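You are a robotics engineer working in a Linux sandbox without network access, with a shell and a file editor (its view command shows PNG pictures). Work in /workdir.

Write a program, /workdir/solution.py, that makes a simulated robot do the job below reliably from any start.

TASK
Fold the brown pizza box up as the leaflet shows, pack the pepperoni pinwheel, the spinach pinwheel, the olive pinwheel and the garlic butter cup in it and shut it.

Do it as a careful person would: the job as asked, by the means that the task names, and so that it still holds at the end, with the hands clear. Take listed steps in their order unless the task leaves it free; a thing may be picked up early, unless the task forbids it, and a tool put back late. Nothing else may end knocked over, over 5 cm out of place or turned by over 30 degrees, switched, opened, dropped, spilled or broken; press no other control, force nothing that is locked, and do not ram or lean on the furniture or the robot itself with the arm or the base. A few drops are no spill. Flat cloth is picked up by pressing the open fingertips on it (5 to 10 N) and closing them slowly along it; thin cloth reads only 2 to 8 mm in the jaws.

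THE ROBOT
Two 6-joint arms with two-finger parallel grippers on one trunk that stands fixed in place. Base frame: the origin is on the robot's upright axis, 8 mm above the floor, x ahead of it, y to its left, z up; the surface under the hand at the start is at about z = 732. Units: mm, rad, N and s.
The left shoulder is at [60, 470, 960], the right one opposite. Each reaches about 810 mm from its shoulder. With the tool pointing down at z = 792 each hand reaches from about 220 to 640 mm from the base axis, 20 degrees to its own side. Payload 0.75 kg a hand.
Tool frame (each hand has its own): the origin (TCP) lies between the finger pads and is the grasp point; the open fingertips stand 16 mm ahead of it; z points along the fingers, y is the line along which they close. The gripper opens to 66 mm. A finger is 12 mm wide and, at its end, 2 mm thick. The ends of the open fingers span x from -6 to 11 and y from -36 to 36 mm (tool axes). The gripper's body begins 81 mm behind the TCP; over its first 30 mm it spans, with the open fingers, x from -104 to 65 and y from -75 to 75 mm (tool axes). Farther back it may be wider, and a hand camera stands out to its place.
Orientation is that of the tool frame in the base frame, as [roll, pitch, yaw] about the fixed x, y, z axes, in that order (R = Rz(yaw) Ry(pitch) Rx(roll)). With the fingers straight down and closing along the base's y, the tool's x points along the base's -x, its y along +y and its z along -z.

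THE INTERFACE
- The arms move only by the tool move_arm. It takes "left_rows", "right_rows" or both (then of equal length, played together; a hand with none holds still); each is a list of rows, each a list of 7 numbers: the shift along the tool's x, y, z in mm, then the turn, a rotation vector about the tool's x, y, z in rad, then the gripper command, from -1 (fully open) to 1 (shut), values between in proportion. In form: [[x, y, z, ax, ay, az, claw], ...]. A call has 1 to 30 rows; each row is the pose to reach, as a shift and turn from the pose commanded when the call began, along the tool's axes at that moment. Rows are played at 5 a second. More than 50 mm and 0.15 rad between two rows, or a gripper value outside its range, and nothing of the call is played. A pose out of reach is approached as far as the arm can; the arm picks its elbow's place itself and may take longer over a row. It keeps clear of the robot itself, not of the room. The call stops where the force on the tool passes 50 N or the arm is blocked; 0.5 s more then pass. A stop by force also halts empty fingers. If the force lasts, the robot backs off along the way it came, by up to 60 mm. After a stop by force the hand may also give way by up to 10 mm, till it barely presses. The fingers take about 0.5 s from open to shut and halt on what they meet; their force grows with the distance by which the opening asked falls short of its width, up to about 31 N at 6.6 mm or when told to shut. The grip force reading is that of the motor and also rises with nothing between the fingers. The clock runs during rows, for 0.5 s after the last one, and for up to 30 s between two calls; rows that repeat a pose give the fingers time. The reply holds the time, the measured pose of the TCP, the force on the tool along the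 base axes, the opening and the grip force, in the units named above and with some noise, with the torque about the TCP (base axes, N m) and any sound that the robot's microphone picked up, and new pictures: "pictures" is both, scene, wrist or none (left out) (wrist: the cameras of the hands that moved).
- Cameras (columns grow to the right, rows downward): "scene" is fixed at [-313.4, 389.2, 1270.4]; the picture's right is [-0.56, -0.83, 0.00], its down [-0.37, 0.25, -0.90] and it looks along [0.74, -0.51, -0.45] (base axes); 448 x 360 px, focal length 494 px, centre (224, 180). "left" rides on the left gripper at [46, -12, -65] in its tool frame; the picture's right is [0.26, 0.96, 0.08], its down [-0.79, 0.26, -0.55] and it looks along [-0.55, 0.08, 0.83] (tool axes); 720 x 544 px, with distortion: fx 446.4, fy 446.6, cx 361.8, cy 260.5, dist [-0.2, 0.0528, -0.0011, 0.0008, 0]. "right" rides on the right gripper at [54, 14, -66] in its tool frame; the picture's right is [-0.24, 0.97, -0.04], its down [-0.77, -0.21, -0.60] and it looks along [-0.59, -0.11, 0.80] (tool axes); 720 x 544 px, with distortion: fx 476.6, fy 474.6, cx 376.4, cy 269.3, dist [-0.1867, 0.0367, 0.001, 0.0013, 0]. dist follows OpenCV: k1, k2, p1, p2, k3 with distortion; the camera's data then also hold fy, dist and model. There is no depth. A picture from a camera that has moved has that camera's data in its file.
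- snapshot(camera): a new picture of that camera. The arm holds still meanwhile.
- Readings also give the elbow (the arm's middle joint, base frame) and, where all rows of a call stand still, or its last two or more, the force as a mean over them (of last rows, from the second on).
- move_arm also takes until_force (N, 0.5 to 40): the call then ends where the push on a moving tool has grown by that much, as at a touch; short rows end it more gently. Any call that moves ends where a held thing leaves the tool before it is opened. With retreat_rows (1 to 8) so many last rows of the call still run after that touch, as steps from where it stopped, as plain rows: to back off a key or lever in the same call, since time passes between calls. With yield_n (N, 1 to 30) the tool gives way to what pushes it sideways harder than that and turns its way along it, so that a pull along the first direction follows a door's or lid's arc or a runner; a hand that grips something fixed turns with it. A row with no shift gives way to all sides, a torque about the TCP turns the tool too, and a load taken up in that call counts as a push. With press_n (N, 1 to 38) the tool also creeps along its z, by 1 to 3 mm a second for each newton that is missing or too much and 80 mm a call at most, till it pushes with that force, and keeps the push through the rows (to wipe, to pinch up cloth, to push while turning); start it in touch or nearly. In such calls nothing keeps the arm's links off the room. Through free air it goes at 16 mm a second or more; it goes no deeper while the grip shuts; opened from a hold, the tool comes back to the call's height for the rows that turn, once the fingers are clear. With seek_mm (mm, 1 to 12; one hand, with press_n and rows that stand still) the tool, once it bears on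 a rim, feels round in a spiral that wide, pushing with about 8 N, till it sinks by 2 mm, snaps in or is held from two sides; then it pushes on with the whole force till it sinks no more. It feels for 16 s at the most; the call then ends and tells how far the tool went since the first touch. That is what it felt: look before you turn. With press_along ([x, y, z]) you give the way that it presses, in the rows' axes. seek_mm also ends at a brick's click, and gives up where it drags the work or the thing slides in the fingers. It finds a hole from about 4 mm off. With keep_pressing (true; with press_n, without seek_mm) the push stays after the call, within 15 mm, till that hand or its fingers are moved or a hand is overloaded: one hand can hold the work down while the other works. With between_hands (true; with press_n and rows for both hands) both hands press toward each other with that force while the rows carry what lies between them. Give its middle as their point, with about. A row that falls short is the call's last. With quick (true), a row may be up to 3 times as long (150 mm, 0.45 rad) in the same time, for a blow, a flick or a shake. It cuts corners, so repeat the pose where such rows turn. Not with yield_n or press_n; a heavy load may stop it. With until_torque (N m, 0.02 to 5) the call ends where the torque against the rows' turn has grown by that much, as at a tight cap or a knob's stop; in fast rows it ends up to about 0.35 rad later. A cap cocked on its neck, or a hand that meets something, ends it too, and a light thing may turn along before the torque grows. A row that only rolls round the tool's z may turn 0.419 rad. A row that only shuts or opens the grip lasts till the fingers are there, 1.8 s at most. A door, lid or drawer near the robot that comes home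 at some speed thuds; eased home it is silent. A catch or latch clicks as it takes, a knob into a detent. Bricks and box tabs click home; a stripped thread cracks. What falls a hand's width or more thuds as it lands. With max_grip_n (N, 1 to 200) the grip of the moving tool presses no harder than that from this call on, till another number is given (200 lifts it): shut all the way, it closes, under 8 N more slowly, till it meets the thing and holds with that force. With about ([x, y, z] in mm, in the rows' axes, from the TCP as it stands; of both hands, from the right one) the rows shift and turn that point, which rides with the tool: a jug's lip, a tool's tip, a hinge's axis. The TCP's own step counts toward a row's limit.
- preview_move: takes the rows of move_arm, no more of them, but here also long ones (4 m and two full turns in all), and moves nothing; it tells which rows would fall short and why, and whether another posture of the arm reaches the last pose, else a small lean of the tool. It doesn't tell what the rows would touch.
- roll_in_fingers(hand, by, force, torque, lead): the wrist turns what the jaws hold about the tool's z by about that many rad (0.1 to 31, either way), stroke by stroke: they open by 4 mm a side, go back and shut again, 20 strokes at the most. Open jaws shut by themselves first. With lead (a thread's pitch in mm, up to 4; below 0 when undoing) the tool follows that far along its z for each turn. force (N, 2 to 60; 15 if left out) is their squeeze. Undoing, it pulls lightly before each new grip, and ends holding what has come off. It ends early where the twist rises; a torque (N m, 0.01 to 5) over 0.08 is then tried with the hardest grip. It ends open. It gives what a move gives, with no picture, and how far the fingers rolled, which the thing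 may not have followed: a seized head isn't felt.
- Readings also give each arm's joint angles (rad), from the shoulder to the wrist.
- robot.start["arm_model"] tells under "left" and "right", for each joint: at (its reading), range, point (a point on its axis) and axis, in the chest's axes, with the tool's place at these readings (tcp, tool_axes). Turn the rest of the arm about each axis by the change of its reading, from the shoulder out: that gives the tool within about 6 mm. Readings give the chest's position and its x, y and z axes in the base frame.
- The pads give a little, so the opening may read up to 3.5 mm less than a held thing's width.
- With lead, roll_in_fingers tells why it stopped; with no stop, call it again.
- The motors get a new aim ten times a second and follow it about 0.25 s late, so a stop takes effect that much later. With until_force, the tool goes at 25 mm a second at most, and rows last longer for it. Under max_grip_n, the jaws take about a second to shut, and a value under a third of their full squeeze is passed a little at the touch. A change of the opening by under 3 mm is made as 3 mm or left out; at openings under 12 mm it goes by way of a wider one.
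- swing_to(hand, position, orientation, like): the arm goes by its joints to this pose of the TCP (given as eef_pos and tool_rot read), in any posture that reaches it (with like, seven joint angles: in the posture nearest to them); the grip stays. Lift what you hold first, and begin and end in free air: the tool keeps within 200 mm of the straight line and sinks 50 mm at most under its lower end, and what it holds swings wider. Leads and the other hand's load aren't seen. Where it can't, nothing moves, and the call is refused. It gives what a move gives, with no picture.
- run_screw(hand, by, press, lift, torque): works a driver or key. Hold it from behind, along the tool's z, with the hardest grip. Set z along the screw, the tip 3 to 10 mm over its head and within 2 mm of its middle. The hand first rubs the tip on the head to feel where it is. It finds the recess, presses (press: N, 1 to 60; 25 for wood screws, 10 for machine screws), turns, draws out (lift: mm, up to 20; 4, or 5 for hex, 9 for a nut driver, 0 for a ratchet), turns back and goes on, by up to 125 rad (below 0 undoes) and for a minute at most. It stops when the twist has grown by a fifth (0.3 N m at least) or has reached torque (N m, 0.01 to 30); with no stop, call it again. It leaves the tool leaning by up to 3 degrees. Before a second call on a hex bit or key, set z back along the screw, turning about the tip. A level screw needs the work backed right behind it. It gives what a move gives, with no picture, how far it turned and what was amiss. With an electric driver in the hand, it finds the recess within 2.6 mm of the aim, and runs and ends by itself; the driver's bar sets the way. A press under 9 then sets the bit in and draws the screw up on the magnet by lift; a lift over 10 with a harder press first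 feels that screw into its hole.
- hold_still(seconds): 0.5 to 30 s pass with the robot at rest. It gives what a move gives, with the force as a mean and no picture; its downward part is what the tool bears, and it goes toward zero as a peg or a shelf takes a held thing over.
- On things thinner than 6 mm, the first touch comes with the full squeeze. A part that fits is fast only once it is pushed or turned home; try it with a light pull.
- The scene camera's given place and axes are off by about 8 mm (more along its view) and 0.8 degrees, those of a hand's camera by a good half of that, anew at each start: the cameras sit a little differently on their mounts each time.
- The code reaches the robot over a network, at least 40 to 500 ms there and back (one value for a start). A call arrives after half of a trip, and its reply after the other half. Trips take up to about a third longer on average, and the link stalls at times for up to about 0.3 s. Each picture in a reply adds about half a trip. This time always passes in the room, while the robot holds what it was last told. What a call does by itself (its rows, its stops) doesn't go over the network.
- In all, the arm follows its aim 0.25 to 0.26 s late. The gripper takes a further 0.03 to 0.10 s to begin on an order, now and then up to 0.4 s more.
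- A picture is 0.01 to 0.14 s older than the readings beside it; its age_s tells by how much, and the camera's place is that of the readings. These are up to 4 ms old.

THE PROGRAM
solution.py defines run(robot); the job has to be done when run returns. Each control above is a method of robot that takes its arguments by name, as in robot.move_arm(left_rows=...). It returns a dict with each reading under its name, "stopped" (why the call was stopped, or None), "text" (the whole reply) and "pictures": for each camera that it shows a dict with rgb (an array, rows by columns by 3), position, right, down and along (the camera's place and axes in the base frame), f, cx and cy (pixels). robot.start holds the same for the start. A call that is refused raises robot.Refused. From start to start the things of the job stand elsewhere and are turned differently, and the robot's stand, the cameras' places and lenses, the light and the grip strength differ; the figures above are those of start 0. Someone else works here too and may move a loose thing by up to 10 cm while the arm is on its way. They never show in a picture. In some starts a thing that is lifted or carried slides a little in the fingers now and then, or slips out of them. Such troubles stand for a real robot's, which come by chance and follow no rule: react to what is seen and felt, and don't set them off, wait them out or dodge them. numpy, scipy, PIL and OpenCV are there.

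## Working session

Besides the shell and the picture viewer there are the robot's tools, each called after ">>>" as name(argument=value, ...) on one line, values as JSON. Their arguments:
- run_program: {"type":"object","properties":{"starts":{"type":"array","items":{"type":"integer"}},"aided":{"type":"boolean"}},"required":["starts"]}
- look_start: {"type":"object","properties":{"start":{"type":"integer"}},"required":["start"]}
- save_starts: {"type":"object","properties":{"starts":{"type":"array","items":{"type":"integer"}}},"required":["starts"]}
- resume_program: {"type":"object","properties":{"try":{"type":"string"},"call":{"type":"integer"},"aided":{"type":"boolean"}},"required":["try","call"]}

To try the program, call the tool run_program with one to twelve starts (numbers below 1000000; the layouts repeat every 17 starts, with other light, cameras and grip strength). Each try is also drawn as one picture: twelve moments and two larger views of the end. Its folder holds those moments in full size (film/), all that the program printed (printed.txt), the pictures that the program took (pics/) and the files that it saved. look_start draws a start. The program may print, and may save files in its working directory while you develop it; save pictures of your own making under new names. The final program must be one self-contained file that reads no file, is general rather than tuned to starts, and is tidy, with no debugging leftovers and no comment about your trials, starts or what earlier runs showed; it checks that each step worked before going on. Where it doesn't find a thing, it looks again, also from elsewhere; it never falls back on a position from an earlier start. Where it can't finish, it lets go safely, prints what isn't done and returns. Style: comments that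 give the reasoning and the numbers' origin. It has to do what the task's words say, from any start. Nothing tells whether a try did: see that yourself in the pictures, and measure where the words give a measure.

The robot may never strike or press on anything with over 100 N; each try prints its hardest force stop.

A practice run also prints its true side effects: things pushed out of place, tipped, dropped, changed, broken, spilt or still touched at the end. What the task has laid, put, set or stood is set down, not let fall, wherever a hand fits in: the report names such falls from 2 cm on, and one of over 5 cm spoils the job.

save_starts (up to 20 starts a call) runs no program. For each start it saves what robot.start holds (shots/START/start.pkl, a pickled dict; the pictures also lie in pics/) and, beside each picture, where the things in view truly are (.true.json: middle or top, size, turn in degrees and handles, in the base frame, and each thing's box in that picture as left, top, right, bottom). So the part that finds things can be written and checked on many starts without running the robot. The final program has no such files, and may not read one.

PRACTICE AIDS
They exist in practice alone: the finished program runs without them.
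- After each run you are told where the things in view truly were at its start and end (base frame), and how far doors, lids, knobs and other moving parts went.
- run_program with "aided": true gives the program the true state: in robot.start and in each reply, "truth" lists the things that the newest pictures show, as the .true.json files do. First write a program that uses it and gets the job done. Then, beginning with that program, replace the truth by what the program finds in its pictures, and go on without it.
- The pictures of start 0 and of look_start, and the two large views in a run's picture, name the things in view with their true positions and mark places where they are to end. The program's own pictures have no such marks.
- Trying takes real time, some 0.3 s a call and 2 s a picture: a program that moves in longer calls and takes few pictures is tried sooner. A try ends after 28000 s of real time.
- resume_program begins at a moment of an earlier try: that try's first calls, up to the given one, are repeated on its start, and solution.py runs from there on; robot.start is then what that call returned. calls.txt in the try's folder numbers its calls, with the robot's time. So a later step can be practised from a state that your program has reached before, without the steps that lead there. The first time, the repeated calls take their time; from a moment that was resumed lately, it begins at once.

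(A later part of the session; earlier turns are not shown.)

```bash
cd /workdir && wc -l src/*.py && cat src/10_geom.py src/20_arm.py
```

```text
  119 src/10_geom.py
  289 src/20_arm.py
  157 src/30_cam.py
  120 src/40_box.py
  180 src/50_see.py
   74 src/60_food.py
  133 src/70_job.py
  109 src/72_slide.py
  407 src/75_fold.py
  199 src/80_pack.py
   66 src/90_run.py
 1853 total
"""Folds the pizza box, packs the three pinwheels and the cup in it and shuts it.

The order is the leaflet's: sides, ears, front wall, inner wall with its tabs, back wall, wings and flap, lid.
One hand presses the box on the table while the other folds. Neither reaches all round the blank, so both slide
it to a good place before each fold; the food is first put aside to make room for that.

Three things shape the program:
- The joints are soft and their readings are off by degrees. So arms and cameras are first calibrated on the flat
  blank, and every move is planned in joint angles, with a lead for sag, friction and the force that is wanted.
- The box is followed as a model of hinged panels, fitted to the edges in the hands' pictures. That finds it again
  when it has moved, and tells after each fold whether it holds.
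- Card springs back, so each crease is bent well past its angle and kept there for some seconds.

Lengths are in mm, speeds in mm/s and forces in N. Joint angles are in rad, other angles in degrees.
"""
import itertools
import re
from contextlib import suppress
from functools import partial

import cv2
import numpy as np
from scipy.optimize import least_squares
from scipy.spatial.transform import Rotation

HANDS = ("left", "right")
X, Y, Z = np.eye(3)
LEVEL = X + Y  # as a factor, it drops the height


class Failed(Exception):
    """A step could not be finished; the text says which."""


# --------------------------------------------------------------------------- geometry

def vec(*values):
    return np.array(values, float)


def unit(v):
    return v / (np.linalg.norm(v, axis=-1, keepdims=True) + 1e-12)


def dot(a, b):
    return (a * b).sum(-1)


def norm(v):
    return np.linalg.norm(v, axis=-1)


def sin(degrees):
    return np.sin(np.radians(degrees))


def cos(degrees):
    return np.cos(np.radians(degrees))


def rot(rotvec):
    return cv2.Rodrigues(np.asarray(rotvec, float))[0]


def turn(axis, degrees):
    return rot(np.asarray(axis, float) * np.radians(degrees))


def rotvec(matrix):
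    return Rotation.from_matrix(matrix).as_rotvec()


def frame(axes=np.eye(3), origin=(0, 0, 0)):
    """A rigid pose as a 4 x 4 matrix."""
    pose = np.eye(4)
    pose[:3, :3], pose[:3, 3] = axes, origin
    return pose


def shift(by):
    return frame(origin=by)


def inverse(pose):
    return frame(pose[:3, :3].T, -pose[:3, :3].T @ pose[:3, 3])


def apply(pose, points):
    return np.asarray(points, float) @ pose[:3, :3].T + pose[:3, 3]


def apply_all(poses, points):
    """Like `apply`, for a stack of poses."""
    return points @ np.swapaxes(poses[..., :3, :3], -1, -2) + poses[..., None, :3, 3]


def nudge(change):
    """A small pose change from three shifts in mm and three turns in mrad."""
    return frame(rot(change[3:6] / 1000), change[:3])


def hinge(point, axis, degrees):
    """The turn about a line."""
    axes = turn(axis, degrees)
    return frame(axes, point - axes @ point)


def pointing(along, camera_side):
    """Tool axes with the fingers along one direction and the camera toward another."""
    z = unit(np.asarray(along, float))
    y = unit(np.cross(z, camera_side))
    return np.column_stack([np.cross(y, z), y, z])


def leaning(toward, degrees, camera_side):
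    """Tool axes with the fingers down and the hand's body leaning toward a level direction."""
    return pointing(-sin(degrees) * unit(toward) - cos(degrees) * Z, camera_side)


# --------------------------------------------------------------------------- arms

OPEN = 66.0  # the gripper's widest opening
FULL_GRIP = 200  # the max_grip_n that lifts the limit
ROWS_PER_S, ROWS_PER_CALL = 5, 30
WRIST_TO_TOOL = 200  # rounded, from the arm's model
TIP = vec(3, 0, 16.2)  # middle of the shut fingertips in the tool frame
# Points on the hand's rail, on its camera and on the housing opposite (tool frame).
HAND = np.array([point for block in (((-33, 33), (-75, 75), (-110, -81)), ((40, 65), (-26, 26), (-85, -58)),
                                     ((-104, -55), (-24, 24), (-135, -93)))
                 for point in itertools.product(*(np.linspace(*span, 3) for span in block))])
BENCH_X, BENCH_Z = 175, 850  # the robot keeps its hands out of what is both nearer and lower than this


def clear_of_bench(pose):
    """Whether the robot will take a true pose, with a margin for the joints' offsets."""
    points = apply(pose, HAND)
    return not np.any((points[:, 0] < BENCH_X + 11) & (points[:, 2] < BENCH_Z + 8))


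def kept_off_bench(command):
    """A command, shifted ahead if the robot would balk at it; a push can put it centimetres from the hand."""
    points = apply(command, HAND)
    low = np.clip((BENCH_Z + 16 - points[:, 2]) / 10, 0, 1)
    return shift(np.max(low * (BENCH_X + 5 - points[:, 0]), initial=0) * X) @ command


def tip_at(point, axes, side=0.0):
    """The tool pose that puts a fingertip, `side` mm along the tool's y, on a point."""
    return frame(axes, np.asarray(point, float) - axes @ (TIP + side * Y))


class Arm:
    """Kinematics of one arm, with the errors of its joints.

    Joint angles are always as the motors read them. `read_pose` is the pose that the robot
    would report for them, `pose` the true one, which differs by the joints' zero offsets.
    """

    JOINTS = [0, 1, 3, 4, 5, 6]  # the third of the seven readings is a dummy
    # A joint stops short of its command by sag * load + direction * (drag + load_drag * |load|),
    # in rad, with the load of gravity in N m. These are fitted to command less reading in free air.
    SAG = vec(0, 3.2, 1.6, 12, 2.5, 0) / 1000
    DRAG = vec(2.8, 9, 5.3, 1.9, 4, 2) / 1000
    LOAD_DRAG = vec(0, 1.4, 0.5, 2.2, 0, 0) / 1000
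    STIFFNESS = vec(150, 195, 300, 50, 120, 30)  # N m / rad, fitted to the force against a table

    def __init__(self, name, start):
        model, chest = start["arm_model"][name], np.array(start["chest position"])
        self.name, self.side = name, 1 if name == "left" else -1
        self.zero = np.array(model["at"])[self.JOINTS]
        self.range = np.array(model["range"])[self.JOINTS] + [0.01, -0.01]
        self.limits = self.range + [0.07, -0.07]  # for planning, with room for offsets and leads
        self.limits[1, 1] = self.range[1, 1]  # this one bounds the reach on the table
        self.limits[2, 0] = 0.3  # the elbow is straight at 0.2 rad
        self.points = np.array(model["point"])[self.JOINTS] + chest
        self.axes = unit(np.array(model["axis"])[self.JOINTS])
        self.tool = frame(rot(rotvec(np.array(model["tool_axes"]).T)), model["tcp"] + chest)
        self.offsets = np.zeros(6)
        self.read(start)
        self.command = self.read_pose(self.q)  # the pose that the robot was last told
        self.aim = self.q.copy()  # where the joints are meant to be
        self.heading = np.zeros(6)  # which way each joint went last, -1 to 1
        self.push = np.zeros(3)  # the force that the tool is meant to exert
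        self.opening = OPEN

    def read(self, reply):
        read = frame(Rotation.from_euler("xyz", reply[self.name + "_tool_rot"]).as_matrix(),
                     reply[self.name + "_eef_pos"])
        # The pose is reported more finely than the angles, so these are refined from it.
        angles = np.array(reply[self.name + "_joint angles"])[self.JOINTS]
        self.q = self.angles_for(read, angles)[0]
        self.gap = reply[self.name + "_finger_gap"]

    def _chain(self, q):
        """The tool's pose, and each joint's point and axis."""
        axes, origin, points, directions = np.eye(3), np.zeros(3), [], []
        for point, axis, angle in zip(self.points, self.axes, q - self.zero):
            points.append(axes @ point + origin)
            directions.append(axes @ axis)
            axes = axes @ rot(axis * angle)
            origin = points[-1] - axes @ point
        return frame(axes, origin) @ self.tool, np.array(points), np.array(directions)

    def read_pose(self, q):
        return self._chain(q)[0]

    def pose(self, q=None):
        return self.read_pose((self.q if q is None else q) + self.offsets)

    @property
    def lag(self):
        """From where the fingertips are to where they are meant to be."""
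        return apply(self.pose(self.aim), TIP) - apply(self.pose(), TIP)

    def angles_for(self, target, q, limited=False):
        """Damped least squares from q: the angles that give this `read_pose`, and by how many mm they miss it."""
        lever = WRIST_TO_TOOL  # weighs turns against shifts
        for _ in range(40):
            pose, points, axes = self._chain(q)
            error = np.r_[target[:3, 3] - pose[:3, 3], lever * rotvec(target[:3, :3] @ pose[:3, :3].T)]
            if norm(error) < 0.05:
                break
            jacobian = np.vstack([np.cross(axes, pose[:3, 3] - points).T, lever * axes.T])
            step = np.linalg.solve(jacobian.T @ jacobian + 30 * np.eye(6), jacobian.T @ error)
            q = q + step / max(1, np.abs(step).max() / 0.4)
            if limited:
                q = np.clip(q, *self.limits.T + self.offsets)
        return q, norm(error)

    def solve(self, target, near=None):
        """Joint angles for a true pose, and by how many mm they miss it."""
        if near is not None:
            q, miss = self.angles_for(target, near + self.offsets, limited=True)
            return q - self.offsets, miss
        for roll in (0, 2, -2):  # elbow up and wrist bent down; the roll may lie either way round
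            q, miss = self.solve(target, vec(0.7, 0.4, 1.2, 0, 1.2, roll))
            if miss < 0.1:
                break
        return q, miss

    def reaches(self, pose):
        return self.solve(pose)[1] < 0.1

    def lead(self, q, heading, push):
        """How far the command has to lie beyond q to get there and exert this force."""
        pose, points, axes = self._chain(q)
        # Upper arm, forearm and hand: the last joint that bears each, and estimates of its kg and its middle.
        links = ((1, 0.8, 0.4 * points[1] + 0.6 * points[2]), (2, 0.75, 0.4 * points[2] + 0.6 * points[4]),
                 (5, 0.95, apply(pose, (15, 0, -125))))
        load = sum(9.81e-3 * mass * np.cross(axes, middle - points)[:, 2] * (np.arange(6) <= last)
                   for last, mass, middle in links)
        torque = np.cross(axes, apply(pose, TIP) - points) @ push / 1000
        return self.SAG * load + heading * (self.DRAG + self.LOAD_DRAG * np.abs(load)) + torque / self.STIFFNESS


class Way:
    """A way for one arm from where it is meant to be, as steps of joint angles, opening and force."""

    def __init__(self, arm):
        self.arm = arm
        self.steps = [np.r_[arm.aim, arm.opening, arm.push]]

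    def _add(self, angles, opening, push):
        before = self.steps[-1][6:]
        after = np.r_[before[0] if opening is None else opening, before[1:] if push is None else push]
        self.steps += list(np.hstack([angles, np.linspace(before, after, len(angles) + 1)[1:]]))
        return self

    def _reach(self, pose, near):
        q, miss = self.arm.solve(pose, near)
        if miss > 3:
            raise Failed(f"the {self.arm.name} hand cannot reach {pose[:3, 3].round()}")
        return q

    def line(self, pose, speed=100, opening=None, push=None):
        """Straight to a true pose at so many mm/s; a turn counts by what it moves at 120 mm."""
        q = self.steps[-1][:6]
        begin = self.arm.pose(q)
        move, spin = pose[:3, 3] - begin[:3, 3], rotvec(begin[:3, :3].T @ pose[:3, :3])
        count = int(max(norm(move), 120 * norm(spin)) * ROWS_PER_S / speed) + 1
        angles = []
        for part in np.arange(1, count + 1) / count:
            q = self._reach(frame(begin[:3, :3] @ rot(spin * part), begin[:3, 3] + move * part), q)
            angles.append(q)
        return self._add(angles, opening, push)

    def through(self, poses, push=None):
        """One row for each true pose, so that two hands can keep in step."""
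        angles = [self.steps[-1][:6]]
        for pose in poses:
            angles.append(self._reach(pose, angles[-1]))
        return self._add(angles[1:], None, push)

    def swing(self, pose, opening=None):
        """By the joints to a true pose; for free air, where the wrist may have to unwind."""
        begin, end = self.steps[-1][:6], self._reach(pose, None)
        count = int(np.abs(end - begin).max() / 0.1) + 1
        return self._add(np.linspace(begin, end, count + 1)[1:], opening, np.zeros(3))

    def stay(self, rows=2, opening=None, push=None):
        """Keeps the pose, while opening and force change evenly to those given."""
        return self._add([self.steps[-1][:6]] * rows, opening, push)

    def by(self, move, speed=100, opening=None, push=None):
        return self.line(shift(move) @ self.end, speed, opening, push)

    @property
    def end(self):
        return self.arm.pose(self.steps[-1][:6])


class Rig:
    """Plays ways on the robot and keeps the arms' readings."""

    def __init__(self, robot):
        self.robot = robot
        self.arms = {name: Arm(name, robot.start) for name in HANDS}
        self.reply = robot.start
        self.clicked = False  # nothing clicks in this job but the tabs

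    def _call(self, control, **arguments):
        """Makes one call. Where the robot stopped since it thinks a held thing gone, this gives that row."""
        try:
            self.reply = control(**arguments)
        except self.robot.Refused as refusal:
            raise Failed(f"a move was refused: {refusal}") from None
        self.clicked |= "click" in self.reply["text"]
        for arm in self.arms.values():
            arm.read(self.reply)
        stop = self.reply["stopped"] or ""
        if "left the tool" in stop:
            return int((re.findall(r"row (\d+)", stop) or [1])[0])
        if stop or "out of reach" in self.reply["text"]:
            raise Failed(stop or "a pose was out of reach")
        return None

    def _set_commands(self):
        """Rows count from a command that is never reported and that any stop changes, for both arms.

        A short absolute move makes it known again.
        """
        for _ in range(3):
            if not any([self._call(self.robot.swing_to, hand=arm.name, position=arm.command[:3, 3].tolist(),
                                   orientation=Rotation.from_matrix(arm.command[:3, :3]).as_euler("xyz").tolist(),
                                   like=np.insert(arm.q, 2, 0).tolist()) for arm in self.arms.values()]):
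                return
        raise Failed("the arms keep stopping")

    def anchor(self):
        """Begins afresh from where the arms are, without any push."""
        for arm in self.arms.values():
            arm.command = shift(3 * Z) @ arm.read_pose(arm.q)  # a little higher, as the arm will sag
        self._set_commands()
        for arm in self.arms.values():
            arm.aim, arm.push = arm.q.copy(), np.zeros(3)

    @staticmethod
    def _commands(way, length):
        """The commands, as joint angles and opening, that make the arm follow a way."""
        arm, steps = way.arm, way.steps + way.steps[-1:] * (length - len(way.steps))
        commands = [np.r_[arm.angles_for(arm.command, arm.aim)[0], arm.opening]]
        for before, step in zip(steps, steps[1:]):
            # Spreading a reversal over 4 mrad keeps the command from jumping when a joint hardly moves.
            arm.heading = np.clip(arm.heading + (step - before)[:6] / 0.002, -1, 1)
            angles = step[:6] + arm.lead(step[:6], arm.heading, step[7:])
            commands.append(np.r_[np.clip(angles, *arm.range.T), step[6]])
        arm.aim, arm.opening, arm.push = steps[-1][:6], steps[-1][6], steps[-1][7:]
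        return np.array(commands)

    def play(self, *ways, is_lost=lambda: False, **options):
        """Plays one way, or one for each arm together.

        The robot also takes card that a finger slides off for a held thing that is gone, so after such
        a stop the rest is played, unless `is_lost` agrees.
        """
        length = max(len(way.steps) for way in ways)
        commands = {way.arm: self._commands(way, length) for way in ways}
        rows = {arm: [] for arm in commands}
        for index in range(1, length):
            jumps = [inverse(arm.read_pose(c[index - 1, :6])) @ arm.read_pose(c[index, :6])
                     for arm, c in commands.items()]
            # A row may be 50 mm and 0.15 rad long.
            parts = 1 + int(max(max(norm(jump[:3, 3]) / 40, norm(rotvec(jump[:3, :3])) / 0.14) for jump in jumps))
            for arm, c in commands.items():
                rows[arm] += [(kept_off_bench(arm.read_pose(row[:6])), np.clip(row[6], 0, OPEN))
                              for row in np.linspace(c[index - 1], c[index], parts + 1)[1:]]
        while rows[ways[0].arm]:
            call = {}
            for arm in rows:
                back = inverse(arm.command)
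                call[arm.name + "_rows"] = [
                    np.r_[(back @ pose)[:3, 3], rotvec((back @ pose)[:3, :3]), 1 - 2 * opening / OPEN].tolist()
                    for pose, opening in rows[arm][:ROWS_PER_CALL]]
            stopped_at = self._call(self.robot.move_arm, **call, **options)
            for arm in rows:
                played = rows[arm][:stopped_at or ROWS_PER_CALL]
                arm.command, rows[arm] = played[-1][0], rows[arm][len(played):]
            if stopped_at and is_lost():
                self.anchor()
                return
            if stopped_at:
                self._set_commands()

    def wait(self, seconds):
        if self._call(self.robot.hold_still, seconds=seconds):
            self._set_commands()
```

```bash
cd /workdir && cat src/72_slide.py
```

```text
# --------------------------------------------------------------------------- holding and sliding the box

# Where the box is slid to for each fold (x, y, yaw): the middle of the room that is left between the
# arms' reach, the robot's own bench and the leaflet at the back of the table.
PLACES = {"far side": (365, 105, 3), "near side": (420, 20, -11),
          "far front ear": (400, 58, -3), "near front ear": (400, 58, -3),
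          "far back ear": (367, -50, -3), "near back ear": (404, -50, 1), "front": (400, -10, 0),
          "far wing": (368, 135, -3), "near wing": (386, 170, 9), "flap": (388, 175, 0), "lid": (388, 70, -1)}
PLACE_TOLERANCE = vec(8, 11, 3)  # what that room allows
BY_THE_EDGE = ("near side", "near wing", "flap")  # for these a finger needs table under it, close to the robot


class Slider(Station):
    """Holds the box down and slides it about."""

    def __init__(self, robot):
        super().__init__(robot)
        self.outward = 0  # how much farther out than usual the table may begin
        self.leeway = 1  # the share of the places' tolerance that is used
        self.slippery = False  # whether the fingertips fail to take the box along by pressing on it

    @property
    def overhang(self):
        """How far the folded flap leans out over the end of the lid."""
        return (FLAP - FLAP_EDGE) * max(0, cos(self.box.angles["flap"])) * (self.box.angles["flap"] > 45)

    def holding(self, arm, x, y, lean=32):
        """The pose with both fingertips on the card, which keep it from turning.

        The hand leans to its own side, out of the other's way.
        """
        behind = Y * arm.side
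        return self.box.pose @ tip_at((x, y, HALF_CARD + 5 * sin(lean)), leaning(behind, lean, -behind))

    def pressing(self, arm, pose, force):
        """A way that comes down on a pose, slowly at the end, and then presses."""
        return self.over(arm, pose).line(shift(12 * Z) @ pose).line(pose, 30).stay(2, push=-force * Z)

    def hold(self, arm, x, y, lean=32, force=18):
        """Presses the box on the table, after a look at where it now is.

        18 N withstand the other hand's push and, with the joints' friction, still read under the 50 N stop.
        """
        view = self.cameras[self.other(arm)].look()
        self.play(self.away(self.other(arm)))
        self.play(self.over(arm, self.holding(arm, x, y, lean)))
        self.look([arm], views=[view])
        self.play(self.pressing(arm, self.holding(arm, x, y, lean), force))

    def foothold(self, arm):
        """The pose in which a hand takes its half of the box along.

        It presses on the card, not too near the robot, or else stands against its end of the box.
        """
        is_up = self.box.angles["front" if arm is self.left else "flap"] > 30
        if not self.slippery:
            y, lean = (-260, 20) if arm is self.right else (0 if is_up else 150, 32)
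            return self.holding(arm, np.clip(340 - apply(self.box.pose, (0, y, 0))[0], 0, 48), y, lean)
        if arm is self.left:
            y, z, lean = (FRONT + HALF_CARD, 9, 7) if is_up else (INNER_EDGE, -1, 7)
        else:
            y, z, lean = (FLAP - HALF_CARD, -1, 14) if is_up else (FLAP_EDGE, -1, 7)
        return self.box.pose @ tip_at((15, y, z), leaning(arm.side * Y, lean, -X), arm.side * OPEN / 2)

    def slide(self, arms, move, spin):
        """Shifts and turns the box by 8 mm a row, with the hands in step."""
        path = [shift(move * part) @ hinge(self.box.pose[:3, 3], Z, spin * part)
                for part in np.linspace(0, 1, int((norm(move) + 5 * abs(spin)) / 8) + 2)]
        poses = {arm: self.foothold(arm) for arm in arms}
        # Hands that take the box by its ends come down beside it and then close in.
        outward = {arm: self.slippery * arm.side * self.box.pose[:3, 1] for arm in arms}
        gap, ways = 10 + self.overhang, []
        for arm, pose in poses.items():
            down = 5 * (apply(pose, TIP + arm.side * OPEN / 2 * Y)[2] < self.table + 5) if self.slippery else 8
            ways.append(self.pressing(arm, shift(gap * outward[arm]) @ pose, down))
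        self.play(*ways)
        self.play(*(Way(arm).line(pose, 15)
                    .stay(3, push=arm.push - 5 * outward[arm] + 3 * unit((path[-1] @ pose - pose)[:3, 3]))
                    .through([step @ pose for step in path]).stay(2).by(gap * outward[arm], 30, push=arm.push / 3)
                    for arm, pose in poses.items()))
        self.box.pose = path[-1] @ self.box.pose
        self.play(*(self.away(arm) for arm in arms))

    def move_box(self, place):
        """Slides the box to a place with both hands, in goes of up to 140 mm with a look after each."""
        x, y, yaw = PLACES[place] + self.outward * X * (place in BY_THE_EDGE)
        last_goes = 0
        for _ in range(14):
            begin = self.box.pose[:3, 3]
            move, spin = vec(x, y, begin[2]) - begin, yaw - np.degrees(rotvec(self.box.pose[:3, :3])[2])
            if np.all(np.abs([*move[:2], spin]) < self.leeway * PLACE_TOLERANCE):
                return
            part = min(1, 140 / (norm(move) + 1))
            arms, move, spin = self.arms, move * part, spin * part
            if not all(self.left.reaches(shift(up * Z - 20 * Y) @ self.foothold(self.left)) for up in (0, 100)):
                arms, move, spin = [self.right], 70 * Y, 0
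            # The hand that is more in the other's way goes first.
            for arm in sorted(arms, key=lambda arm: norm((arm.pose() - self.foothold(self.other(arm)))[:3, 3])):
                self.play(self.over(arm, self.foothold(arm), height=100))
            self.look(arms)
            if norm(self.box.pose[:3, 3] - begin) < 10:  # else it has been moved, and the go is planned anew
                self.slide(arms, move, spin)
                self.look_from_above()
                last_goes += part == 1
                if norm(begin + move - self.box.pose[:3, 3]) > 15 + 0.4 * norm(move) or last_goes == 4:
                    self.slippery = not self.slippery  # it does not follow, so it is taken the other way
        raise Failed("the box does not slide to where both hands reach it")
```

```bash
cd /workdir && cat src/75_fold.py
```

```text
# --------------------------------------------------------------------------- bending one crease

SET = 0.6  # a crease held for 8 s keeps this share of its angle; under about 13 degrees it keeps none
LIFTED = 9  # from this angle on, a fingertip fits under a panel's edge


class Bender(Slider):
    """Lifts a panel off the table and bends its crease, while the other hand holds the box."""

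    def crease(self, name, along):
        """A frame on a crease: x points out along the unfolded panel, z to where it folds."""
        panel = PANELS[name]
        out = np.cross(Z, panel.axis)
        axes = np.column_stack([out, np.cross(Z, out), Z])
        return self.box.panel(panel.parent) @ frame(axes, panel.point + np.abs(panel.axis) * along)

    def scoop(self, name, along, camera_side, lean=12):
        """A function that gives the pose with the outer fingertip at (out, up) from a crease."""
        crease = self.crease(name, along)
        axes = leaning(crease[:3, 0], lean, self.box.pose[:3, :3] @ camera_side)
        side = OPEN / 2 * np.sign(axes[:, 1] @ crease[:3, 0])
        return lambda out, up: tip_at(apply(crease, (out, 0, up)), axes, side)

    def prise_up(self, arm, name, length, along, camera_side, to, forces):
        """Lifts the edge of a panel that lies flat, `length` from its crease; tells if one of the forces did it."""
        for force in forces:
            self.play(self.over(arm, self.scoop(name, along, camera_side)(length, 0)))
            self.look([arm])
            if self.walk_under(arm, self.crease(name, along), length, camera_side, to, force):
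                return True
        return False

    def walk_under(self, arm, crease, length, camera_side, to, force):
        """Gets the outer fingertip under a panel's edge and lifts it to an angle.

        The tip is too blunt to be wedged in, and friction alone lifts the edge only a little. So one
        corner of the tip presses against the edge and takes it up by 4 mm; the hand then tilts till the
        other corner is below the card, and turns that corner in under it.
        """
        axes, outward, aside = crease[:3, :3], crease[:3, 0], self.box.pose[:3, :3] @ camera_side
        holder = self.other(arm)

        def at(angle, lean, tilt, yaw, off=0 * X):
            slopes = np.tan(np.radians((lean, tilt, yaw)))
            tool = pointing(slopes[1] * aside - slopes[0] * outward - Z, aside - slopes[2] * outward)
            edge = apply(crease, turn(-Y, angle) @ (length, 0, -HALF_CARD) + off)
            return tip_at(edge - 5 * tool[:, 0], tool, OPEN / 2 * np.sign(tool[:, 1] @ outward))

        def brace(newtons):  # the holding arm is soft too, and would be pushed along with the box
            return Way(holder).stay(3).stay(5, push=holder.push * Z + newtons * outward)

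        # Lean, tilt and yaw of the hand: across the tip's 10 mm, 15 degrees make 2.6 mm, a little over its thickness.
        corner, stepped, under = (10, 0, 14), (10, 15, 14), (16, 15, -5)
        beside = at(0, *corner, (7 + self.overhang, 0, 14))
        way = self.over(arm, beside).line(beside)
        self.play(way.line(at(0, *corner, 7 * X), 30).stay(2, push=-8 * Z))
        way = Way(arm).line(at(0, *corner), 15).stay(5, push=axes @ (-force, 0, -8))
        way.line(at(0, *corner, Z), 1, push=-force * outward)  # slowly, or the arm springs up from the table
        self.play(way.line(at(0, *corner, 3.7 * Z), 5, push=axes @ (-force, 0, 1)), brace(force - 3))
        self.play(Way(arm).line(at(0, *stepped, 4 * Z), 15).stay(2).line(at(0, *under, 4.5 * Z), 15))
        # With no edge to push against, the finger has gone on inward. It cannot slip over a folded flap.
        if arm.lag @ outward > 9 and self.box.angles["flap"] < 45:
            self.play(Way(arm).by(20 * Z, 30, push=0 * Z), brace(0))
            return False
        way = Way(arm).stay(2, push=axes @ (-8, 0, 1))
        for angle in np.linspace(np.degrees(7 / length), to, 8):
            way.line(at(angle, *under), 6 + angle / 3, push=axes @ turn(-Y, angle) @ (-8, 0, 3))
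        self.play(way, brace(4))
        return True

    def touching(self, name, angle, pose, hull):
        """Moves a pose along a panel's normal till a finger just touches its outer face."""
        panel = self.box.folded({name: angle}).panel(name)
        local = apply(inverse(panel) @ pose, hull)
        depth = local[PANELS[name].outside_by(local) < 0, 2].max(initial=local[:4, 2].max())
        pose = shift(-(depth + HALF_CARD) * panel[:3, 2]) @ pose
        return pose @ shift(-max(0, self.table + 3 - apply(pose, hull)[:, 2].min()) * Z)

    def bend(self, arm, name, at, radius, to, force, most, opening=OPEN, dwell=8):
        """Pushes a panel round its crease, keeps it there till the crease has set, and lets it back.

        The push begins with `force` and grows up to `most` for as long as the finger falls short.
        """
        axes, begin = self.crease(name, 0)[:3, :3], self.box.angles[name]
        hull = finger_hull(np.sign(at(radius, 0)[:3, 1] @ axes @ (1, 0, -1)), opening, 1)

        def pose(angle):
            return self.touching(name, angle, at(radius * cos(angle), radius * sin(angle)), hull)

        def off(angle):
            return shift(12 * unit(axes @ turn(-Y, angle) @ -Z * LEVEL)) @ pose(angle)

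        way = self.over(arm, off(begin), opening, 70).line(off(begin)).stay(1)
        for angle in np.linspace(begin, to, int(abs(to - begin) / 8) + 2):
            inward = 2 * force * max(0, 1 - angle / 60)  # this keeps the finger under a low panel
            way.line(pose(angle), 50, push=axes @ turn(-Y, angle) @ (-inward, 0, force))
        self.play(way, max_grip_n=FULL_GRIP)
        normal, until = axes @ turn(-Y, to) @ Z, self.rig.reply["clock"] + dwell
        while self.rig.reply["clock"] < until:
            force = np.clip(force + 0.8 * arm.lag @ normal, 0, most)  # 0.8 N/mm is about the arm's stiffness
            self.play(Way(arm).stay(2, push=force * normal))
        way, rest = Way(arm), max(begin, SET * to)
        for angle in np.linspace(to, rest - 8, 5)[1:]:
            way.line(pose(angle), 60, push=0 * Z)
        self.play(way.line(off(rest - 8)).line(self.lifted(way.end, 75)))
        self.box.angles[name] = rest

    def raise_panel(self, arm, name, length, alongs, camera_side, to, most, goal):
        """Prises a panel up and bends it, harder and farther each time, till it is seen to rest at the goal.

        `alongs` are the places along the crease for prising and for bending.
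        """
        bends = 0
        for force in (13.5, 15, 16.5, 18, 18, 18, 18, 18, 18):
            short = goal - self.box.angles[name]
            if short < 2 + bends:
                return
            outward, views = self.crease(name, 0)[:3, 0], []
            if self.box.angles[name] < LIFTED:
                self.box.angles[name] = 0
                self.prise_up(arm, name, length, alongs[0], camera_side, 50, [force])
                self.rig.wait(3)
                self.play(Way(arm).by(26 * outward, 30, push=0 * Z))
            else:
                to, bends = min(to + (bends > 0) * min(short / SET, 8), 164), bends + 1
                self.bend(arm, name, self.scoop(name, alongs[1], camera_side), length - 11, to, 4, most, dwell=13)
                views.append(self.cameras[arm].look())
                self.play(Way(arm).by(30 * Z - 45 * outward + 25 * arm.side * Y).stay(1))
                self.box.angles.update(dict.fromkeys(hanging_on([name])[1:], -7))  # a side's ears get bent back
            self.look([arm], {name: (0, 120)}, views=views)
        raise Failed(f"the {name} does not stand up")


# --------------------------------------------------------------------------- the leaflet's folds

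class Folder(Bender):
    """Folds the box. Each crease is bent to the angle at which it is to rest, divided by SET."""

    def raise_side(self, name):
        """From 135 degrees on a side's ears bear on the flat walls and have to give, hence up to 24 N."""
        self.move_box(name)
        self.hold(self.right, -25 if name == "far side" else 15, -12)
        self.raise_panel(self.left, name, SIDE_EDGE - SIDE, (45, 82), -Y, to=147, most=24, goal=83)

    def fold_ear(self, name):
        """An ear has to rest about square, or it jams the wall that comes up behind it."""
        arm, held_at, to, least = (self.left, -32, 152, 82) if "front" in name else (self.right, 21, 159, 89)
        side, opening = 1 if "far" in name else -1, 32  # so the idle finger passes between the ears' ends
        self.move_box(name)
        self.hold(self.other(arm), -27 * side, held_at, force=12)
        behind = self.box.pose[:3, 1] * arm.side
        camera_side = -behind - 0.06 * X * (name == "near back ear")  # there the wrist is near its stop

        def at(out, up):
            # A push high on the ear would tip the side in, so the hand leans away and touches it 14 mm up.
            crease = self.crease(name, side * (SIDE + 14))
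            outside = unit(crease[:3, :3] @ (up, 0, -out))
            axes = leaning((outside + 0.5 * behind) * LEVEL, 14, camera_side)
            return tip_at(apply(crease, (out, 0, up)), axes, -opening / 2 * np.sign(axes[:, 1] @ crease[:3, 2]))

        for more in (0, 3, 6):
            if self.box.angles[name] > least - more / 2:
                return
            self.bend(arm, name, at, 45, to + more, 1, 2, opening)
            self.box.angles[PANELS[name].parent] = 78  # the side gives way a little
            self.look([arm], {name: (-36, 120)})
        if self.box.angles[name] < least - 4:
            raise Failed(f"the {name} does not stay folded")

    def front_stands(self):
        """Whether the front wall rests high enough to be rolled over, as seen from before it."""
        held, before = self.box.pose, self.scoop("front", 0, -X, 38)(140, 80)
        self.play(self.over(self.left, before, height=115).line(before))
        self.look([self.left], {"front": (0, 90)})
        if norm((self.box.pose - held)[:3, 3]) < 6:  # from here the wall's angle can pass for so small a shift
            self.box.pose = held
        return self.box.angles["front"] > 35

    def raise_front(self):
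        """Lifted by its edge, the front's three creases share the angle and none of them sets.

        So the finger goes on under it at once, to the outer wall, and pushes that against the ears.
        """
        arm, is_flat = self.left, self.box.angles["front"] < LIFTED
        if is_flat:
            self.box.angles["front"] = 0
            self.move_box("front")
        self.hold(self.right, 0, -19)
        if is_flat and not self.prise_up(arm, "front", INNER_EDGE - FRONT, 0, -X, 20, (11.5, 13, 14.5, 16)):
            raise Failed("the finger keeps slipping off the front wall")
        at, inward = self.scoop("front", 0, -X, 38), -self.box.pose[:3, 1]
        way = Way(arm) if is_flat else self.over(arm, at(125, 8)).line(at(125, 8)).line(at(95, 8), 40)
        way.line(at(98 * cos(32), 98 * sin(32)), 30, push=inward).stay(2).line(at(32, 24), 40).stay(2)
        self.play(way.line(at(18, 36), 40, push=3 * inward).line(at(HALF_CARD, 40), 40, push=5 * inward))
        self.rig.wait(8)
        self.play(Way(arm).line(at(60, 60), 70, push=0 * Z).line(at(140, 80)))
        if not self.front_stands():
            raise Failed("the front wall does not stay up")

    def right_sides(self):
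        """Sides that lean out hold the ears' ends up, in the way of the inner wall."""
        for name in ("far side", "near side"):
            at = self.scoop(name, 74, -Y, -10)
            self.play(self.over(self.left, at(20, 60), height=105))
            self.bend(self.left, name, at, 38, 94, 2, 3, dwell=1)

    def astride(self, out, up, opening, lean):
        """The left hand astride the front wall, with its inner fingertip at (out, up) from the wall's foot."""
        crease = self.crease("front", 30)
        axes = leaning(crease[:3, 0], lean, -self.box.pose[:3, 0])
        return tip_at(apply(crease, (out, 0, up)), axes, -opening / 2 * np.sign(axes[:, 1] @ crease[:3, 0]))

    def roll_over(self):
        """The inner finger rolls the inner wall over the ears and down; then the jaws pinch both walls together."""
        arm = self.left
        if not self.right.push.any():
            self.hold(self.right, 0, -19)
        self.right_sides()
        # The wall is first pushed upright: by its upper half, or from below once that has been bent over.
        if self.box.angles["top"] + self.box.angles["inner"] < 60:
            if not self.front_stands():  # the ears may have caught on it
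                self.raise_front()
            path = [(86 * cos(angle), 86 * sin(angle), 46, 15) for angle in (35, 50, 60, 70, 80, 90)]
        else:
            path = [(out - OPEN * cos(38), up + OPEN * sin(38), OPEN, 38)
                    for out, up in ((90, 24), (32, 24), (18, 36), (4, 44))]
        before, outward = self.astride(100, *path[0][1:]), self.box.pose[:3, 1]
        way = self.over(arm, before, path[0][2], 115).line(before)
        for point in path:
            way.line(self.astride(*point), 50)
        self.play(way, max_grip_n=FULL_GRIP)
        self.box.angles.update(front=58, top=50, inner=20)  # where it would spring back to
        # The finger goes round the inner crease, which ends 7 mm in and 51 mm up. It pushes close to that
        # crease, so that the outer one bends too, and waits half way for both to set.
        for angle, radius in ((60, 32), (40, 26), (20, 22), (0, 22), (-20, 28), (-40, 36)):
            out = -7 - radius * cos(angle) - HALF_CARD * sin(-angle)
            up = 51 + (radius + 3 * (angle > 0)) * sin(angle) + HALF_CARD * cos(angle)
            lean = np.interp(angle, (-50, 0), (0, 15))
            opening = (6 - out) / cos(lean) if angle < 0 else 44  # the outer finger backs the wall, with play
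            push = np.interp(angle, (0, 60), (7, 3)) * (-sin(angle) * outward - cos(angle) * Z)
            way = Way(arm).line(self.astride(out, up, opening, lean), 15, opening, push)
            self.play(way.stay(15 if angle == 0 else 1))
        self.play(Way(self.right).stay(2, push=0 * Z).by(65 * Z - 20 * Y).by(-50 * Y))
        # Only a pinch at the inner wall's lower edge has the lever to drag its tabs over the floor.
        self.play(Way(arm).line(self.astride(-27, 3, 30, -7), 20, 30, -5 * Z).stay(10))
        self.play(Way(arm).stay(1, push=0 * Z).line(self.astride(-3.5, 6, 0, -5), 15, 0).stay(2))
        if arm.gap < 5:  # that is a single layer of card
            self.box.angles.update(front=40, top=0, inner=0)
            raise Failed("the inner wall does not roll over")
        self.box.angles.update(front=89, top=76, inner=102)  # the tabs stand on the floor and hold its top up

    def lock_tabs(self):
        """The right hand presses on the wall's top while the left eases its pinch, till the tabs click home."""
        # The pinch has drawn the wall to the middle of the jaws.
        self.box = self.box.slid(0, apply(inverse(self.box.pose) @ self.left.pose(), TIP)[1] - (FRONT - 3), 0)
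        spot = self.box.pose @ tip_at((-70, FRONT - 5, 54), leaning(-X - 0.22 * Y, 29, -Y))
        outward = self.box.pose[:3, 1]
        self.play(self.over(self.right, shift(-130 * outward) @ spot, 0, 85))
        for _ in range(3):
            self.play(Way(self.right).line(shift(30 * Z) @ spot).stay(1).line(shift(12 * Z) @ spot, 40)
                      .line(spot, 20).stay(4, push=-12 * Z))
            if self.right.lag[2] < 8:
                break
            spot = shift(5 * np.sign(self.right.lag @ outward) * outward) @ spot  # it slipped off the wall
            self.play(Way(self.right).stay(2, push=0 * Z).by(30 * Z))
        # The pinch takes the tabs past their slots; they drop in as the inner wall springs back.
        for force in (18, 25, 31, 31):
            self.play(Way(self.right).stay(6, push=-force * Z).stay(20), Way(self.left).stay(1), max_grip_n=9)
            self.play(Way(self.left).stay(1, opening=14).stay(8), max_grip_n=FULL_GRIP)
            if self.rig.clicked:
                break
            self.play(Way(self.left).stay(1, opening=0).stay(3))
        self.play(Way(self.left).line(self.astride(-22, 18, 36, 0), 30, 36), Way(self.right).stay(4, push=-24 * Z))
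        self.rig.wait(4)
        self.play(Way(self.right).stay(4, push=0 * Z).by(30 * Z).stay(1).by(-130 * Y))
        self.play(Way(self.left).line(self.astride(-36, 18, OPEN, 8), 30, OPEN))
        if not self.rig.clicked:  # a wall that has sprung open in the jaws would lift the box with them
            self.play(self.pressing(self.right, self.holding(self.right, 0, -19), 12))
        self.play(Way(self.left).by(90 * Z, 50))
        self.play(self.away(self.left))
        if not self.rig.clicked:
            raise Failed("the tabs do not click into their slots")

    def finish_front(self):
        if not self.rig.clicked:
            self.roll_over()
            self.lock_tabs()
        self.box.angles.update({name: LOCKED for name in PANELS
                                if name.endswith(("side", "front ear", "front", "top", "inner"))})

    def raise_back(self, dwell):
        """Lifts the lid by its far end till the back wall stands, and lets it back to where it rests."""
        arm, is_flat = self.right, self.box.angles["flap"] < 45
        length, lift = (BACK - FLAP_EDGE, 16) if is_flat else (BACK - FLAP + HALF_CARD, 28)
        self.lay_lid()
        if not self.prise_up(arm, "back", length, 0, -X, np.degrees(lift / length), (9, 10.5, 12, 13.5)):
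            raise Failed("the finger keeps slipping off the lid")
        # Below 20 degrees the lid's edge would jam on the finger, so only then does that slide in.
        at, way = self.scoop("back", 0, -X, 38), Way(arm)
        for angle, radius in ((13, length - 6), (24, length - 12), (34, 208)):
            way.line(at(radius * cos(angle), radius * sin(angle)), 35, push=0 * Z).stay(1)
        for angle in range(42, 99, 8):
            way.line(at(208 * cos(angle), 208 * sin(angle)), 70)
        self.play(way.line(at(-45, 200), 50))
        self.rig.wait(dwell)
        way = Way(arm)
        for angle, radius in ((85, 208), (70, 208), (55, 208), (40, 212), (36, 300)):
            way.line(at(radius * cos(angle), radius * sin(angle)))
        self.play(way)
        self.box.angles.update(back=36, lid=2)  # less than SET gives, for the lid's weight
        self.look_from_above({"back": (0, 60), "lid": (0, 60)})
        if self.box.angles["back"] < 15:
            raise Failed("the back wall does not come up")

    def lay_lid(self):
        """Presses a raised lid back on the table with the inner finger, till its crease has given in."""
        if not self.left.push.any():
            self.hold(self.left, 0, 0)
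        if self.box.angles["back"] + self.box.angles["lid"] > LIFTED:
            poses, radius = [], 225 if self.box.angles["flap"] < 45 else 205  # short of the flap
            for angle in np.linspace(55, 0, 8):
                lean = angle / 4 - 4
                out, up = radius * cos(angle) + OPEN * cos(lean), radius * sin(angle) - OPEN * sin(lean) + 2
                poses.append(self.scoop("back", 0, -X, lean)(out, up))
            way = self.away(self.right, shift(50 * Z) @ poses[0])
            for pose in poses:
                way.line(pose, 70)
            self.play(way.stay(2, push=-4 * Z))
            self.rig.wait(15)
            self.play(Way(self.right).stay(2, push=0 * Z).by(80 * Z))
        self.box.angles.update(back=0, lid=0)

    def crease_back(self):
        """Folds the back wall up; then lays the lid down again, as only the table can back its wings and flap."""
        if self.box.angles["back"] < 15:
            self.move_box("far wing")
            self.raise_back(1)
        self.lay_lid()

    def fold_wing(self, name):
        """A wing has to rest about square to pass inside its side."""
        self.move_box(name)
        self.hold(self.left, -25 if name == "far wing" else 15, -192, lean=26)
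        self.raise_panel(self.right, name, WING_EDGE - WING, (-262, -298), Y, to=152, most=14, goal=88)

    def fold_flap(self):
        """The flap is left short of square: it then springs against the front wall, which keeps the lid shut."""
        self.move_box("flap")
        self.hold(self.left, 10, -184, lean=28)
        self.raise_panel(self.right, "flap", FLAP - FLAP_EDGE, (0, -50), -X, to=122, most=8, goal=69)

    def open_lid(self):
        if self.box.angles["back"] + self.box.angles["lid"] < LIFTED:
            self.move_box("lid")
        self.raise_back(8)
        self.play(self.away(self.left))

    def shut(self):
        """The right hand swings the lid over and down; the left keeps the box from sliding and tucks the flap in."""
        arm, forward = self.right, self.box.pose[:3, 1]
        back, lid, flap = (self.box.angles[name] for name in ("back", "lid", "flap"))

        def guide(out, up):  # both left fingertips, from the front wall's foot
            return self.box.pose @ tip_at((0, FRONT + out, up), leaning(Y, 42, -Y)) @ shift(-5 * X)

        def on_flap(angle):
            panel = Box(shift(-FRONT * Y)).folded({"back": 90, "lid": 70, "flap": angle}).panel("flap")
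            return guide(*apply(panel, (0, FLAP - 27, -HALF_CARD))[1:])

        def on_lid(back, lid, along=56):
            point = apply(self.box.folded({"back": back, "lid": lid}).panel("lid"), (0, LID - along, -HALF_CARD))
            lean = np.interp(back + lid, (95, 130, 161, 180), (50, 38, 36, 20))  # the hand stays behind the lid
            return tip_at(point, leaning(-forward, lean, -self.box.pose[:3, 0]), OPEN / 2)

        self.play(self.over(self.left, guide(8, 42)).line(guide(8, 42), 40).line(guide(3, 42), 30))
        behind = shift(10 * Z - 25 * forward) @ on_lid(back - 6, lid, 215)
        self.play(self.away(arm, shift(50 * Z - 20 * forward) @ behind).line(behind).stay(2), max_grip_n=FULL_GRIP)
        # The back wall has to stand before the lid bends over, or the wings land on the back ears.
        # So the finger moves in close to the lid's crease as soon as there is room.
        way, nearest = Way(arm).line(on_lid(back - 6, lid, 190)), np.interp(lid, (15, 40), (56, 10))
        for part in np.linspace(0, 1, 8):
            angles = back + (90 - back) * part, lid + 16 * part
            way.line(on_lid(*angles, np.interp(sum(angles), (45, 70, 82, 102), (165, 150, 130, nearest))), 40)
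        for angle in np.linspace(lid + 16, 71, 4)[1:]:
            way.line(on_lid(90, angle), 30, push=-1.5 * Z)
        self.box.angles.update(back=90, lid=70)
        self.play(way.stay(2))
        # At 70 degrees the flap's edge is still over the front wall. It is pushed in, and led down behind the wall.
        way = Way(self.left).line(guide(28, 50)).line(guide(28, 110)).stay(1)
        for angle in np.linspace(flap - 25, 108, 5):
            way.line(on_flap(angle), 25, push=-3 * forward * (angle > flap))
        self.play(way, Way(arm).stay(len(way.steps) - 4).stay(3, push=3 * forward - 1.5 * Z))
        self.play(Way(arm).line(on_lid(90, 82, 58), 6, push=3 * forward - 3 * Z),
                  Way(self.left).line(guide(-15, 63), 7).stay(4))
        way = Way(self.left).line(guide(14, 65), 40, push=0 * Z).stay(1)
        self.play(way.line(guide(10, 42)).line(guide(3, 42), 30), Way(arm).stay(2, push=-3 * Z))
        self.box.angles.update({name: LOCKED for name in PANELS if not name.endswith(("floor", "tab"))})
        self.play(Way(arm).line(on_lid(90, 90, 60), 12).stay(5, push=3 * forward - 12 * Z))
        self.rig.wait(15)
        self.play(Way(arm).stay(3, push=0 * Z).by(30 * Z - 10 * forward, 10))
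        self.play(*(self.away(arm) for arm in self.arms))
        self.rig.wait(20)  # a lid that is going to creep open has done so by then
        self.look_from_above({"back": (45, 91), "lid": (30, 96)})
        if min(self.box.angles["back"], self.box.angles["lid"]) < 84:
            raise Failed("the lid does not stay shut")
```

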